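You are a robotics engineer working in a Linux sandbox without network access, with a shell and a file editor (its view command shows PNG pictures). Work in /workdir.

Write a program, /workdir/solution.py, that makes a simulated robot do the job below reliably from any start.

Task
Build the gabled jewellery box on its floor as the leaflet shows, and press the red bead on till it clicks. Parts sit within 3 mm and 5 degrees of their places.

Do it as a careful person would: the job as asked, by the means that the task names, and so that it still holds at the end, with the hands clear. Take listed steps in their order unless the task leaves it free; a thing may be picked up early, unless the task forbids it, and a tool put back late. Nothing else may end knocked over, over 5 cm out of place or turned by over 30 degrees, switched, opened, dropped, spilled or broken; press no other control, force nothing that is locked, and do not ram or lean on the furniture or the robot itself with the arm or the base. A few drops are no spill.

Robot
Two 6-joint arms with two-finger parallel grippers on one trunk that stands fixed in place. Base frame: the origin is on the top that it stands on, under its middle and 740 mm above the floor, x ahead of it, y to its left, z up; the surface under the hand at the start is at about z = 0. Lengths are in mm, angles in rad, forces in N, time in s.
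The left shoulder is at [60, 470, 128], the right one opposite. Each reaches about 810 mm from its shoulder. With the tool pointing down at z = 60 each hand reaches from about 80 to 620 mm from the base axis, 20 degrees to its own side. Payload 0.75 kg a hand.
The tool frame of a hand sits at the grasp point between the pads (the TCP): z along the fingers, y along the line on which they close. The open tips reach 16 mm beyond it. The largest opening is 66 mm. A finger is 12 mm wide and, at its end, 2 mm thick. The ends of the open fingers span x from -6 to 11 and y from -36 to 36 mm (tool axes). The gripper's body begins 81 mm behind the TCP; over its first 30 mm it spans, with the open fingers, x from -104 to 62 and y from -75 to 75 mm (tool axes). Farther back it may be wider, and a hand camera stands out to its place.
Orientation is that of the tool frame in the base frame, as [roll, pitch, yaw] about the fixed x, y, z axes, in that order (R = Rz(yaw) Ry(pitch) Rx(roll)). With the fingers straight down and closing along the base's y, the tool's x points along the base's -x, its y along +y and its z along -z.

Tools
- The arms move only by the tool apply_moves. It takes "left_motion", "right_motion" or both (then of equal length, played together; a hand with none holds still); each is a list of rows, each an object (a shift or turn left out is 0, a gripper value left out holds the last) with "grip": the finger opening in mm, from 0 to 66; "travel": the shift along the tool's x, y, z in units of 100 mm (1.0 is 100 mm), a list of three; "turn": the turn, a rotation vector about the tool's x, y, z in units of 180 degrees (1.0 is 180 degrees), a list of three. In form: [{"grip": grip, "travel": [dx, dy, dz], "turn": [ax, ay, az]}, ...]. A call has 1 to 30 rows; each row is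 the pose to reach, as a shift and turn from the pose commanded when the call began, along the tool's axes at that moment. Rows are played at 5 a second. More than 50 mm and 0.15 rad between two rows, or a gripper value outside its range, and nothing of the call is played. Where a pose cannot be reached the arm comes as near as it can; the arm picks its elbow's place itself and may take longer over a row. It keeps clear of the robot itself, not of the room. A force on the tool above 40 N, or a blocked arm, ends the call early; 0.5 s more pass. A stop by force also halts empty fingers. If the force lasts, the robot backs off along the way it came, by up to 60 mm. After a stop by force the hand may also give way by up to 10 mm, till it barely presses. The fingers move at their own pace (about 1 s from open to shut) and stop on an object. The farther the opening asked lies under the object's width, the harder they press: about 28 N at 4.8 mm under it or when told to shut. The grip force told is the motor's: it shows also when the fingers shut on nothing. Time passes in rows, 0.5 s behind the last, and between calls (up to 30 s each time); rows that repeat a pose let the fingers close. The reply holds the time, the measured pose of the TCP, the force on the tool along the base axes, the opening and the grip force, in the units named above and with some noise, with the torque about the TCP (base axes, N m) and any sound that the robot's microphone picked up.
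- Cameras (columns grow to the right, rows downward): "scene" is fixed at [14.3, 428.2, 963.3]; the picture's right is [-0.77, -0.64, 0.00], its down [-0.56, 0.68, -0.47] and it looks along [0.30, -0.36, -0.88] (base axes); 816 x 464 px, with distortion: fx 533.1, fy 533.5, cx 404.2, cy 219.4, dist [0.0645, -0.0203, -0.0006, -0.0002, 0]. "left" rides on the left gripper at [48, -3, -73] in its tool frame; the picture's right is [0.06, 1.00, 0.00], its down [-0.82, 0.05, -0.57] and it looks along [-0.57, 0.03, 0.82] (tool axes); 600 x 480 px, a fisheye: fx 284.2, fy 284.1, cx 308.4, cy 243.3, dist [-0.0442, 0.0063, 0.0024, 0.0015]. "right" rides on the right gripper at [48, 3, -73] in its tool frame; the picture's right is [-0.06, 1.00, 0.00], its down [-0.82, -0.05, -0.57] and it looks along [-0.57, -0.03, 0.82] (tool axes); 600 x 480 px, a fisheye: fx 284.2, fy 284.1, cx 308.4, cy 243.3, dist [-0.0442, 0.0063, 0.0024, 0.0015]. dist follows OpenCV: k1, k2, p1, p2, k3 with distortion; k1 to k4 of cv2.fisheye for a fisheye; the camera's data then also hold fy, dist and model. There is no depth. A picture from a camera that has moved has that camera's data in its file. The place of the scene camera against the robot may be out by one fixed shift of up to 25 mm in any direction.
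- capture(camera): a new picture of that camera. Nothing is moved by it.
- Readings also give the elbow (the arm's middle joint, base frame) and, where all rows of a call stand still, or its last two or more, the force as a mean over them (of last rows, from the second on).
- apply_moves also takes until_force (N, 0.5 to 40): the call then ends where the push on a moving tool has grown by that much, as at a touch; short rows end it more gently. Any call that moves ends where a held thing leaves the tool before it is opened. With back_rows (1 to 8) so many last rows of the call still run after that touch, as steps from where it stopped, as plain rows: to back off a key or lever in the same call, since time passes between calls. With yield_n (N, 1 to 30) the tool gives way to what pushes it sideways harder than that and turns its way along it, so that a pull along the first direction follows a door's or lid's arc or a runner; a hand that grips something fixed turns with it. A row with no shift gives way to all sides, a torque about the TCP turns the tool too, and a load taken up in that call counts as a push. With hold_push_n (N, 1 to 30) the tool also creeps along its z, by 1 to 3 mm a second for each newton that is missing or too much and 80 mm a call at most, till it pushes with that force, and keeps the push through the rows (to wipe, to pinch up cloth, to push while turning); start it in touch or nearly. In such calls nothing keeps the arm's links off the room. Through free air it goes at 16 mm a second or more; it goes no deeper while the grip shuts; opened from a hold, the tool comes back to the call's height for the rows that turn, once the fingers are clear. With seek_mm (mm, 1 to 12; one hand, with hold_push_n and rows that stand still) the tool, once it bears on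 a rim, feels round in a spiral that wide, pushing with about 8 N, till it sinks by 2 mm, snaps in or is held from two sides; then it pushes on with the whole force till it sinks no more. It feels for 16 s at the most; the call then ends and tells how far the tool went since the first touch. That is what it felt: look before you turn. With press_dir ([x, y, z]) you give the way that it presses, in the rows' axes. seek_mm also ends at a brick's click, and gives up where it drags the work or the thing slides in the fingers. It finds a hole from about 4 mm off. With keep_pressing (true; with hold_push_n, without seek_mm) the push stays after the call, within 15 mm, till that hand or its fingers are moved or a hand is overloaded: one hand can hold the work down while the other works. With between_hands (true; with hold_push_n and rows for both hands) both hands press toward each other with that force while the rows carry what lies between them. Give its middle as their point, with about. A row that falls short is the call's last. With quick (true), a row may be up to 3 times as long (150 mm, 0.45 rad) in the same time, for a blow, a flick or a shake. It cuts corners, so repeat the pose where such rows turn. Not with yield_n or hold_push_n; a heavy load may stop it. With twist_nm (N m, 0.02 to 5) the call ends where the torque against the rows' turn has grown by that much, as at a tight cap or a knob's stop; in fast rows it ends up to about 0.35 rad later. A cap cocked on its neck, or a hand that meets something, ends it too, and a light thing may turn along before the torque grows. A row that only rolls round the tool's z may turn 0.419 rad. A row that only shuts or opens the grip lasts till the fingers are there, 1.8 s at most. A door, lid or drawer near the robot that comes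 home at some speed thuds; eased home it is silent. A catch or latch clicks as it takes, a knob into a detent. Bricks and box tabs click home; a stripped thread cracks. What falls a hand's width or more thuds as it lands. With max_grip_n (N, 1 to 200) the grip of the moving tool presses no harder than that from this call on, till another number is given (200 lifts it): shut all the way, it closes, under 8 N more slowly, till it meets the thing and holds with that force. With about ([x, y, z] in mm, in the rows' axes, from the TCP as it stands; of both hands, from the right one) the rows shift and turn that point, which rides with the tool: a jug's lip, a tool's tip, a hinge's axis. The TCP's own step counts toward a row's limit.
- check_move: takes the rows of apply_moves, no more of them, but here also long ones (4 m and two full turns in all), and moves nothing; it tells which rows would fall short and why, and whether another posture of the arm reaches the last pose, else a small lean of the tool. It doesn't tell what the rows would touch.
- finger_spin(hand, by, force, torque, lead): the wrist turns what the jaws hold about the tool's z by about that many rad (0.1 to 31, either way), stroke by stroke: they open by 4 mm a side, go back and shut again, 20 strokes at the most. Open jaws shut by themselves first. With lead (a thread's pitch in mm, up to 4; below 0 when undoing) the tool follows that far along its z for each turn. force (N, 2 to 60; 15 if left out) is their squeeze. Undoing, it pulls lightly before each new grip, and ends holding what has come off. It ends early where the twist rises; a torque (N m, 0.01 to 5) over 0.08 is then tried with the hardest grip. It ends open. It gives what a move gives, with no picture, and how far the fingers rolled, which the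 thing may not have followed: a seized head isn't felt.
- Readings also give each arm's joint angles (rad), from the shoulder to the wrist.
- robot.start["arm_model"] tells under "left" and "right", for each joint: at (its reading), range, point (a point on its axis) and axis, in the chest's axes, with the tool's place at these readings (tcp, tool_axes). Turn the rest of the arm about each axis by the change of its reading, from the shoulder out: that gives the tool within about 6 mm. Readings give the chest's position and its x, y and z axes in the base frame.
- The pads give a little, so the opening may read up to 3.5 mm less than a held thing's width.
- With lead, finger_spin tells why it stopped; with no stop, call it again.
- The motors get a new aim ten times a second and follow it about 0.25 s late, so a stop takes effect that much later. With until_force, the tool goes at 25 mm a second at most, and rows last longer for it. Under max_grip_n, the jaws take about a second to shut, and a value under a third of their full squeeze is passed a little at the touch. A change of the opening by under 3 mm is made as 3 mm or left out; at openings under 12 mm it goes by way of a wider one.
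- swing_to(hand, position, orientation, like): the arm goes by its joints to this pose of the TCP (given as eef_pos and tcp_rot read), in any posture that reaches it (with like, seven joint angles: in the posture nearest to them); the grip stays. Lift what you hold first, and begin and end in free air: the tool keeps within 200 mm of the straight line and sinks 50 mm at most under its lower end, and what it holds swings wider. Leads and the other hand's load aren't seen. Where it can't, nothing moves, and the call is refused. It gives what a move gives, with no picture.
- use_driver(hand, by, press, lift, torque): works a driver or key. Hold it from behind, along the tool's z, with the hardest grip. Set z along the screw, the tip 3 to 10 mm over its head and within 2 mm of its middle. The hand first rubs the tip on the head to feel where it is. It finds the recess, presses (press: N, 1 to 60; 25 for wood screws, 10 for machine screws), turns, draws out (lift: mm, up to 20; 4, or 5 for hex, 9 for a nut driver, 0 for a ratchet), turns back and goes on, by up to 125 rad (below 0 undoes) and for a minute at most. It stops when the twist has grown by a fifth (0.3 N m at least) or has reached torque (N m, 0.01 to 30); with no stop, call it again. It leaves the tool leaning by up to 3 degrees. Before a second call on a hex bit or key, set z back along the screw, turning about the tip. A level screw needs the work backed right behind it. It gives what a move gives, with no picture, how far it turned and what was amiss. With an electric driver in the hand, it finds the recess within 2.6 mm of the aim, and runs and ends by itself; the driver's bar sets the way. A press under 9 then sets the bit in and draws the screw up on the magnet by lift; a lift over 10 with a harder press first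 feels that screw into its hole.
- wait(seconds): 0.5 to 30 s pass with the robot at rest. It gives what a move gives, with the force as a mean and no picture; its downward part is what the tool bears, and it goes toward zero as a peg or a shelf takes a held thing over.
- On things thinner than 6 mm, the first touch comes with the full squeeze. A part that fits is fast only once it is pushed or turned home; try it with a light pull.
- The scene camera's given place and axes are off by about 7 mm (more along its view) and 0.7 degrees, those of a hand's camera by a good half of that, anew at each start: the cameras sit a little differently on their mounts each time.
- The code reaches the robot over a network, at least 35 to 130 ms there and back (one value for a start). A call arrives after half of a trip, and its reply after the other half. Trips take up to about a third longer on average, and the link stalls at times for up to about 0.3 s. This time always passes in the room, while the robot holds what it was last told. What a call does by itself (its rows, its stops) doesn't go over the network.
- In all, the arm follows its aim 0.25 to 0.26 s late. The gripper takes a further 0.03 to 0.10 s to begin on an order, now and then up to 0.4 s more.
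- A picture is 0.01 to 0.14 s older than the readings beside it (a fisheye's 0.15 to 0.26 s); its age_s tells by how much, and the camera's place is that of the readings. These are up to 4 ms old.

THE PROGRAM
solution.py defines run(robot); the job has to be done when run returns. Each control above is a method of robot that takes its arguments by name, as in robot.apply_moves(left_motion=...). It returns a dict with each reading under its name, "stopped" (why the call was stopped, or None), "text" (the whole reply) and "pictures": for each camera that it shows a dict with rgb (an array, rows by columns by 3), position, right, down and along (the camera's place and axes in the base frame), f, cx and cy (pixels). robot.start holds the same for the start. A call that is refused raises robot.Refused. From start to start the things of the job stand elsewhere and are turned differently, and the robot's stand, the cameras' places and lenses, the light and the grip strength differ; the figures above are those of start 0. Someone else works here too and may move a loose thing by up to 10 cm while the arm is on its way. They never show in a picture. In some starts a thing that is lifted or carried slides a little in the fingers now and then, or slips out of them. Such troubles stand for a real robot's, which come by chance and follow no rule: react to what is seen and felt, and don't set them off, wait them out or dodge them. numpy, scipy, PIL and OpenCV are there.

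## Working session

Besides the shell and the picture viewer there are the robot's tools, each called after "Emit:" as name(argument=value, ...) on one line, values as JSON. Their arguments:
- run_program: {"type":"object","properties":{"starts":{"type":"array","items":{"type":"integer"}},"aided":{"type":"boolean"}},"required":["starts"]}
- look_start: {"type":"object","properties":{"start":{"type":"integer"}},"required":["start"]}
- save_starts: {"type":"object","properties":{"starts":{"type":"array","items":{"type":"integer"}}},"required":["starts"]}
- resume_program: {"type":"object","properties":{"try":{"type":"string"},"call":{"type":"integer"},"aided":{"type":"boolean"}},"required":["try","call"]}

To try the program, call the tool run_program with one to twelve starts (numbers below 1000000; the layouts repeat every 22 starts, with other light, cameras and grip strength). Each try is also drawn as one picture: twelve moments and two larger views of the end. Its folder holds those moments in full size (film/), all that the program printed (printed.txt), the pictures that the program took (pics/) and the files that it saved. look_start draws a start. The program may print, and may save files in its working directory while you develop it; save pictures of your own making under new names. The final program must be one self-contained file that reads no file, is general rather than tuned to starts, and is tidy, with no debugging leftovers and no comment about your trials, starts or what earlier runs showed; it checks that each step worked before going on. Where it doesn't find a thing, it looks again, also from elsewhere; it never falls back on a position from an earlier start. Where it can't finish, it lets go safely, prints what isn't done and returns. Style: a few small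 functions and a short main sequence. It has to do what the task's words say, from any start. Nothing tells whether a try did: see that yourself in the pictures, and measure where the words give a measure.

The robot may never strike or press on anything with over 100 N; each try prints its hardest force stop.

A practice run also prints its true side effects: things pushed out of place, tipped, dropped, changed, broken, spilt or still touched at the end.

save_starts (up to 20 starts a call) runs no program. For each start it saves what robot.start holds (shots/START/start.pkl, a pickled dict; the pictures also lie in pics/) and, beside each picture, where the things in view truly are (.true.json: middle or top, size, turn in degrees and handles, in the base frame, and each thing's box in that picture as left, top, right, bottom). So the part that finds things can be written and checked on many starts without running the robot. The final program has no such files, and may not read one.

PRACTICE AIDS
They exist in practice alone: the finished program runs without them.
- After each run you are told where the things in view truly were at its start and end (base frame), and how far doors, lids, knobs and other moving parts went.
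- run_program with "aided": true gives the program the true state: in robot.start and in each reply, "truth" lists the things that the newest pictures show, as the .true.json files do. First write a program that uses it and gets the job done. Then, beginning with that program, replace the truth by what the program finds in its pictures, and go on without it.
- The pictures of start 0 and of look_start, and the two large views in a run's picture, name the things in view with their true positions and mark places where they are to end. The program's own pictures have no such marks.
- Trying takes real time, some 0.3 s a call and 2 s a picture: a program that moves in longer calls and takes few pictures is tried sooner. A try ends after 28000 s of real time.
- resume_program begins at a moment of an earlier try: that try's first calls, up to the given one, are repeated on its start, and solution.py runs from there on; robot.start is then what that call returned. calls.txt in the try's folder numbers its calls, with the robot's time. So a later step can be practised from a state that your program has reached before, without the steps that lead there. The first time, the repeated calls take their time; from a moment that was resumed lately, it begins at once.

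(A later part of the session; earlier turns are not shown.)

View /workdir/my/b.png

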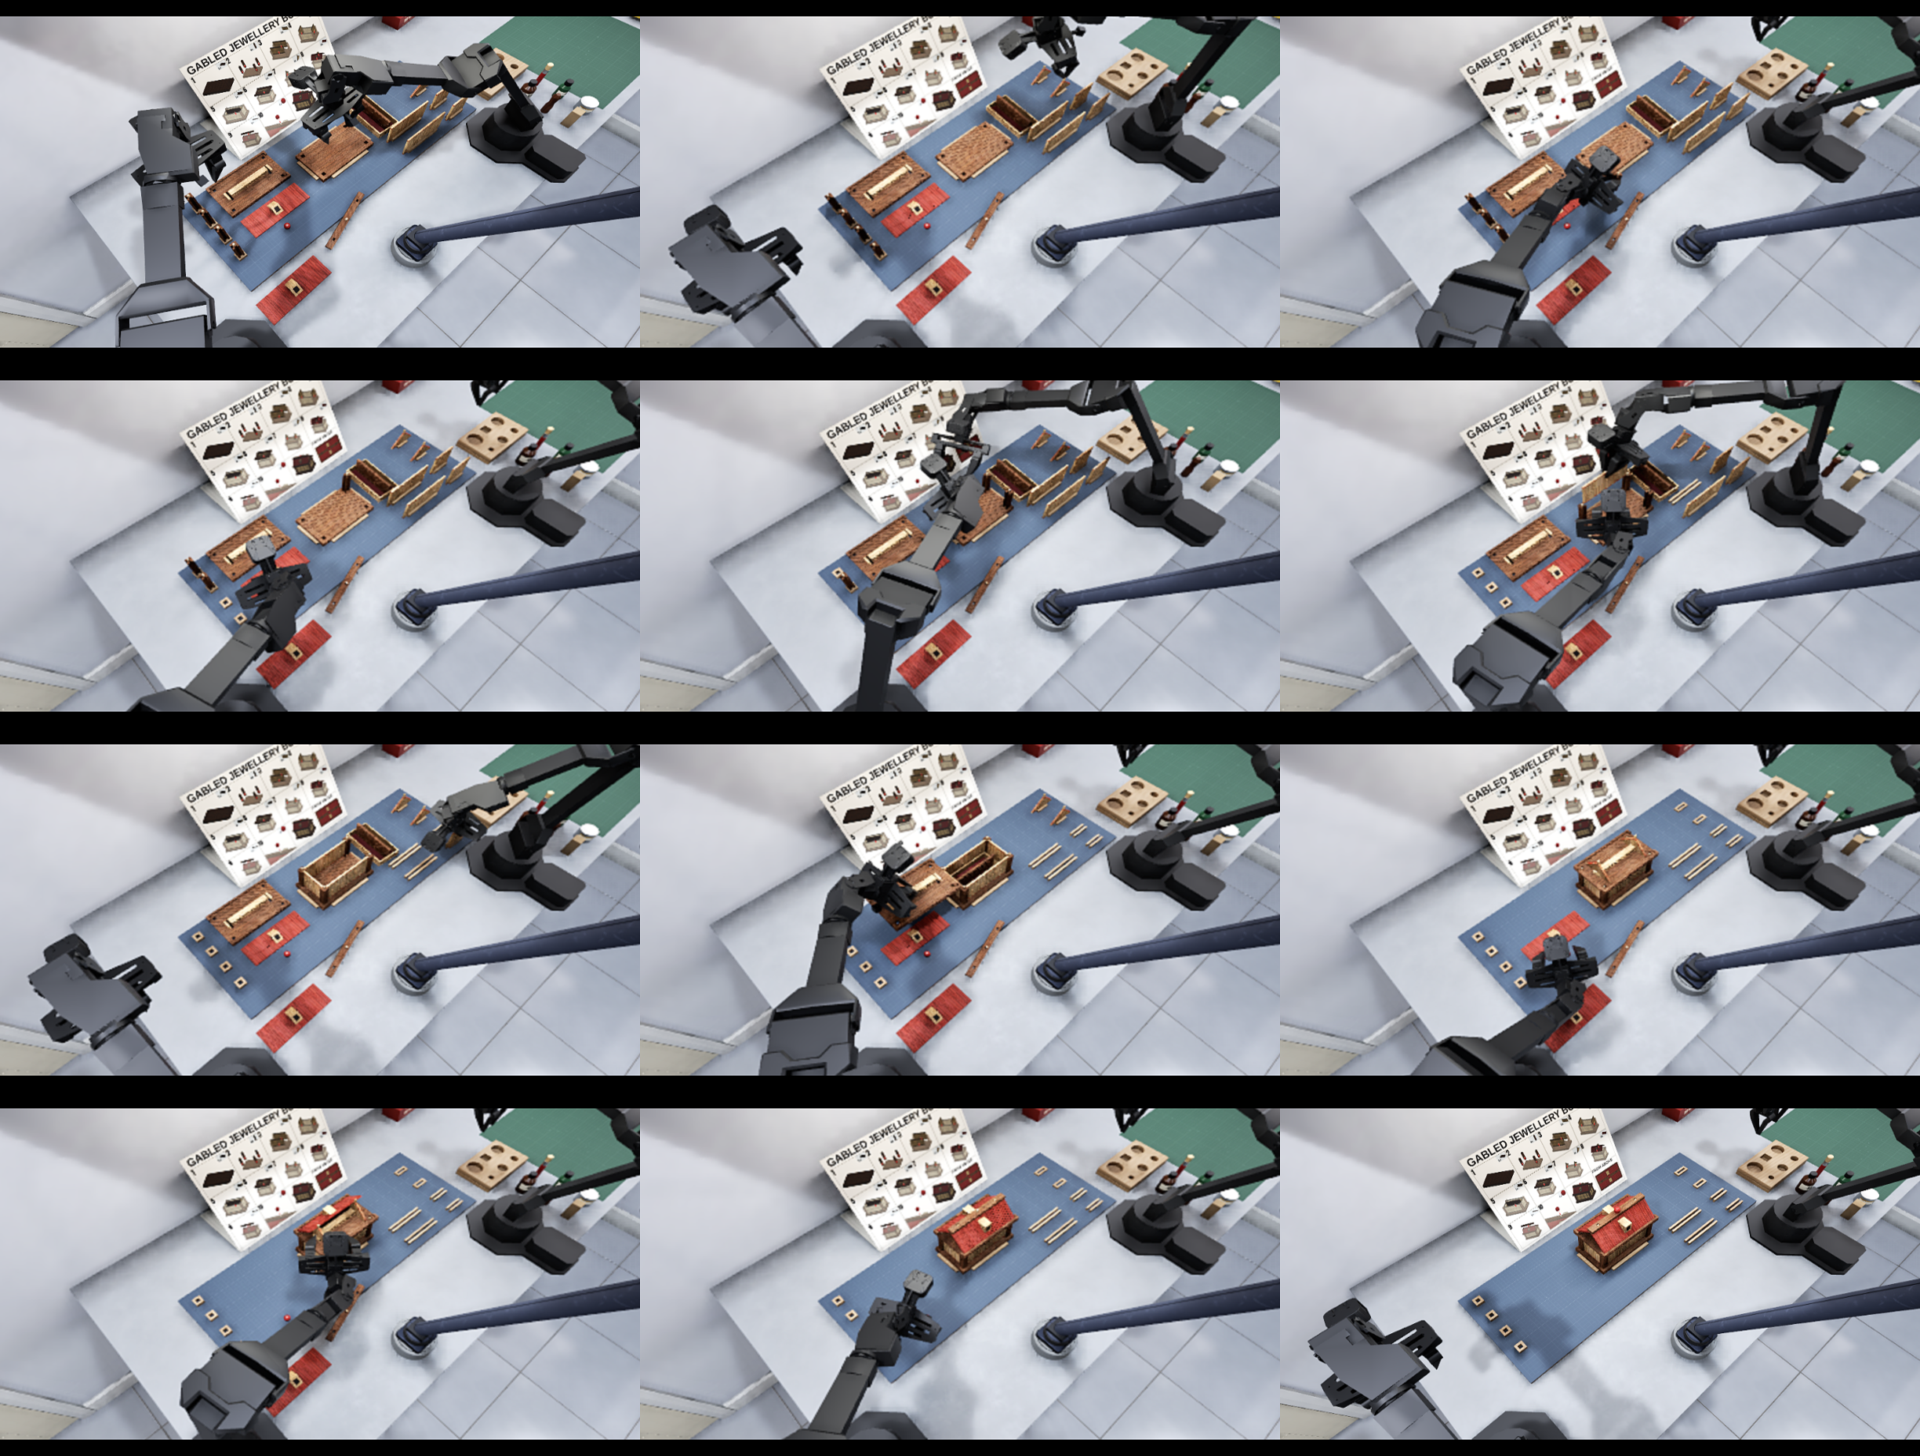

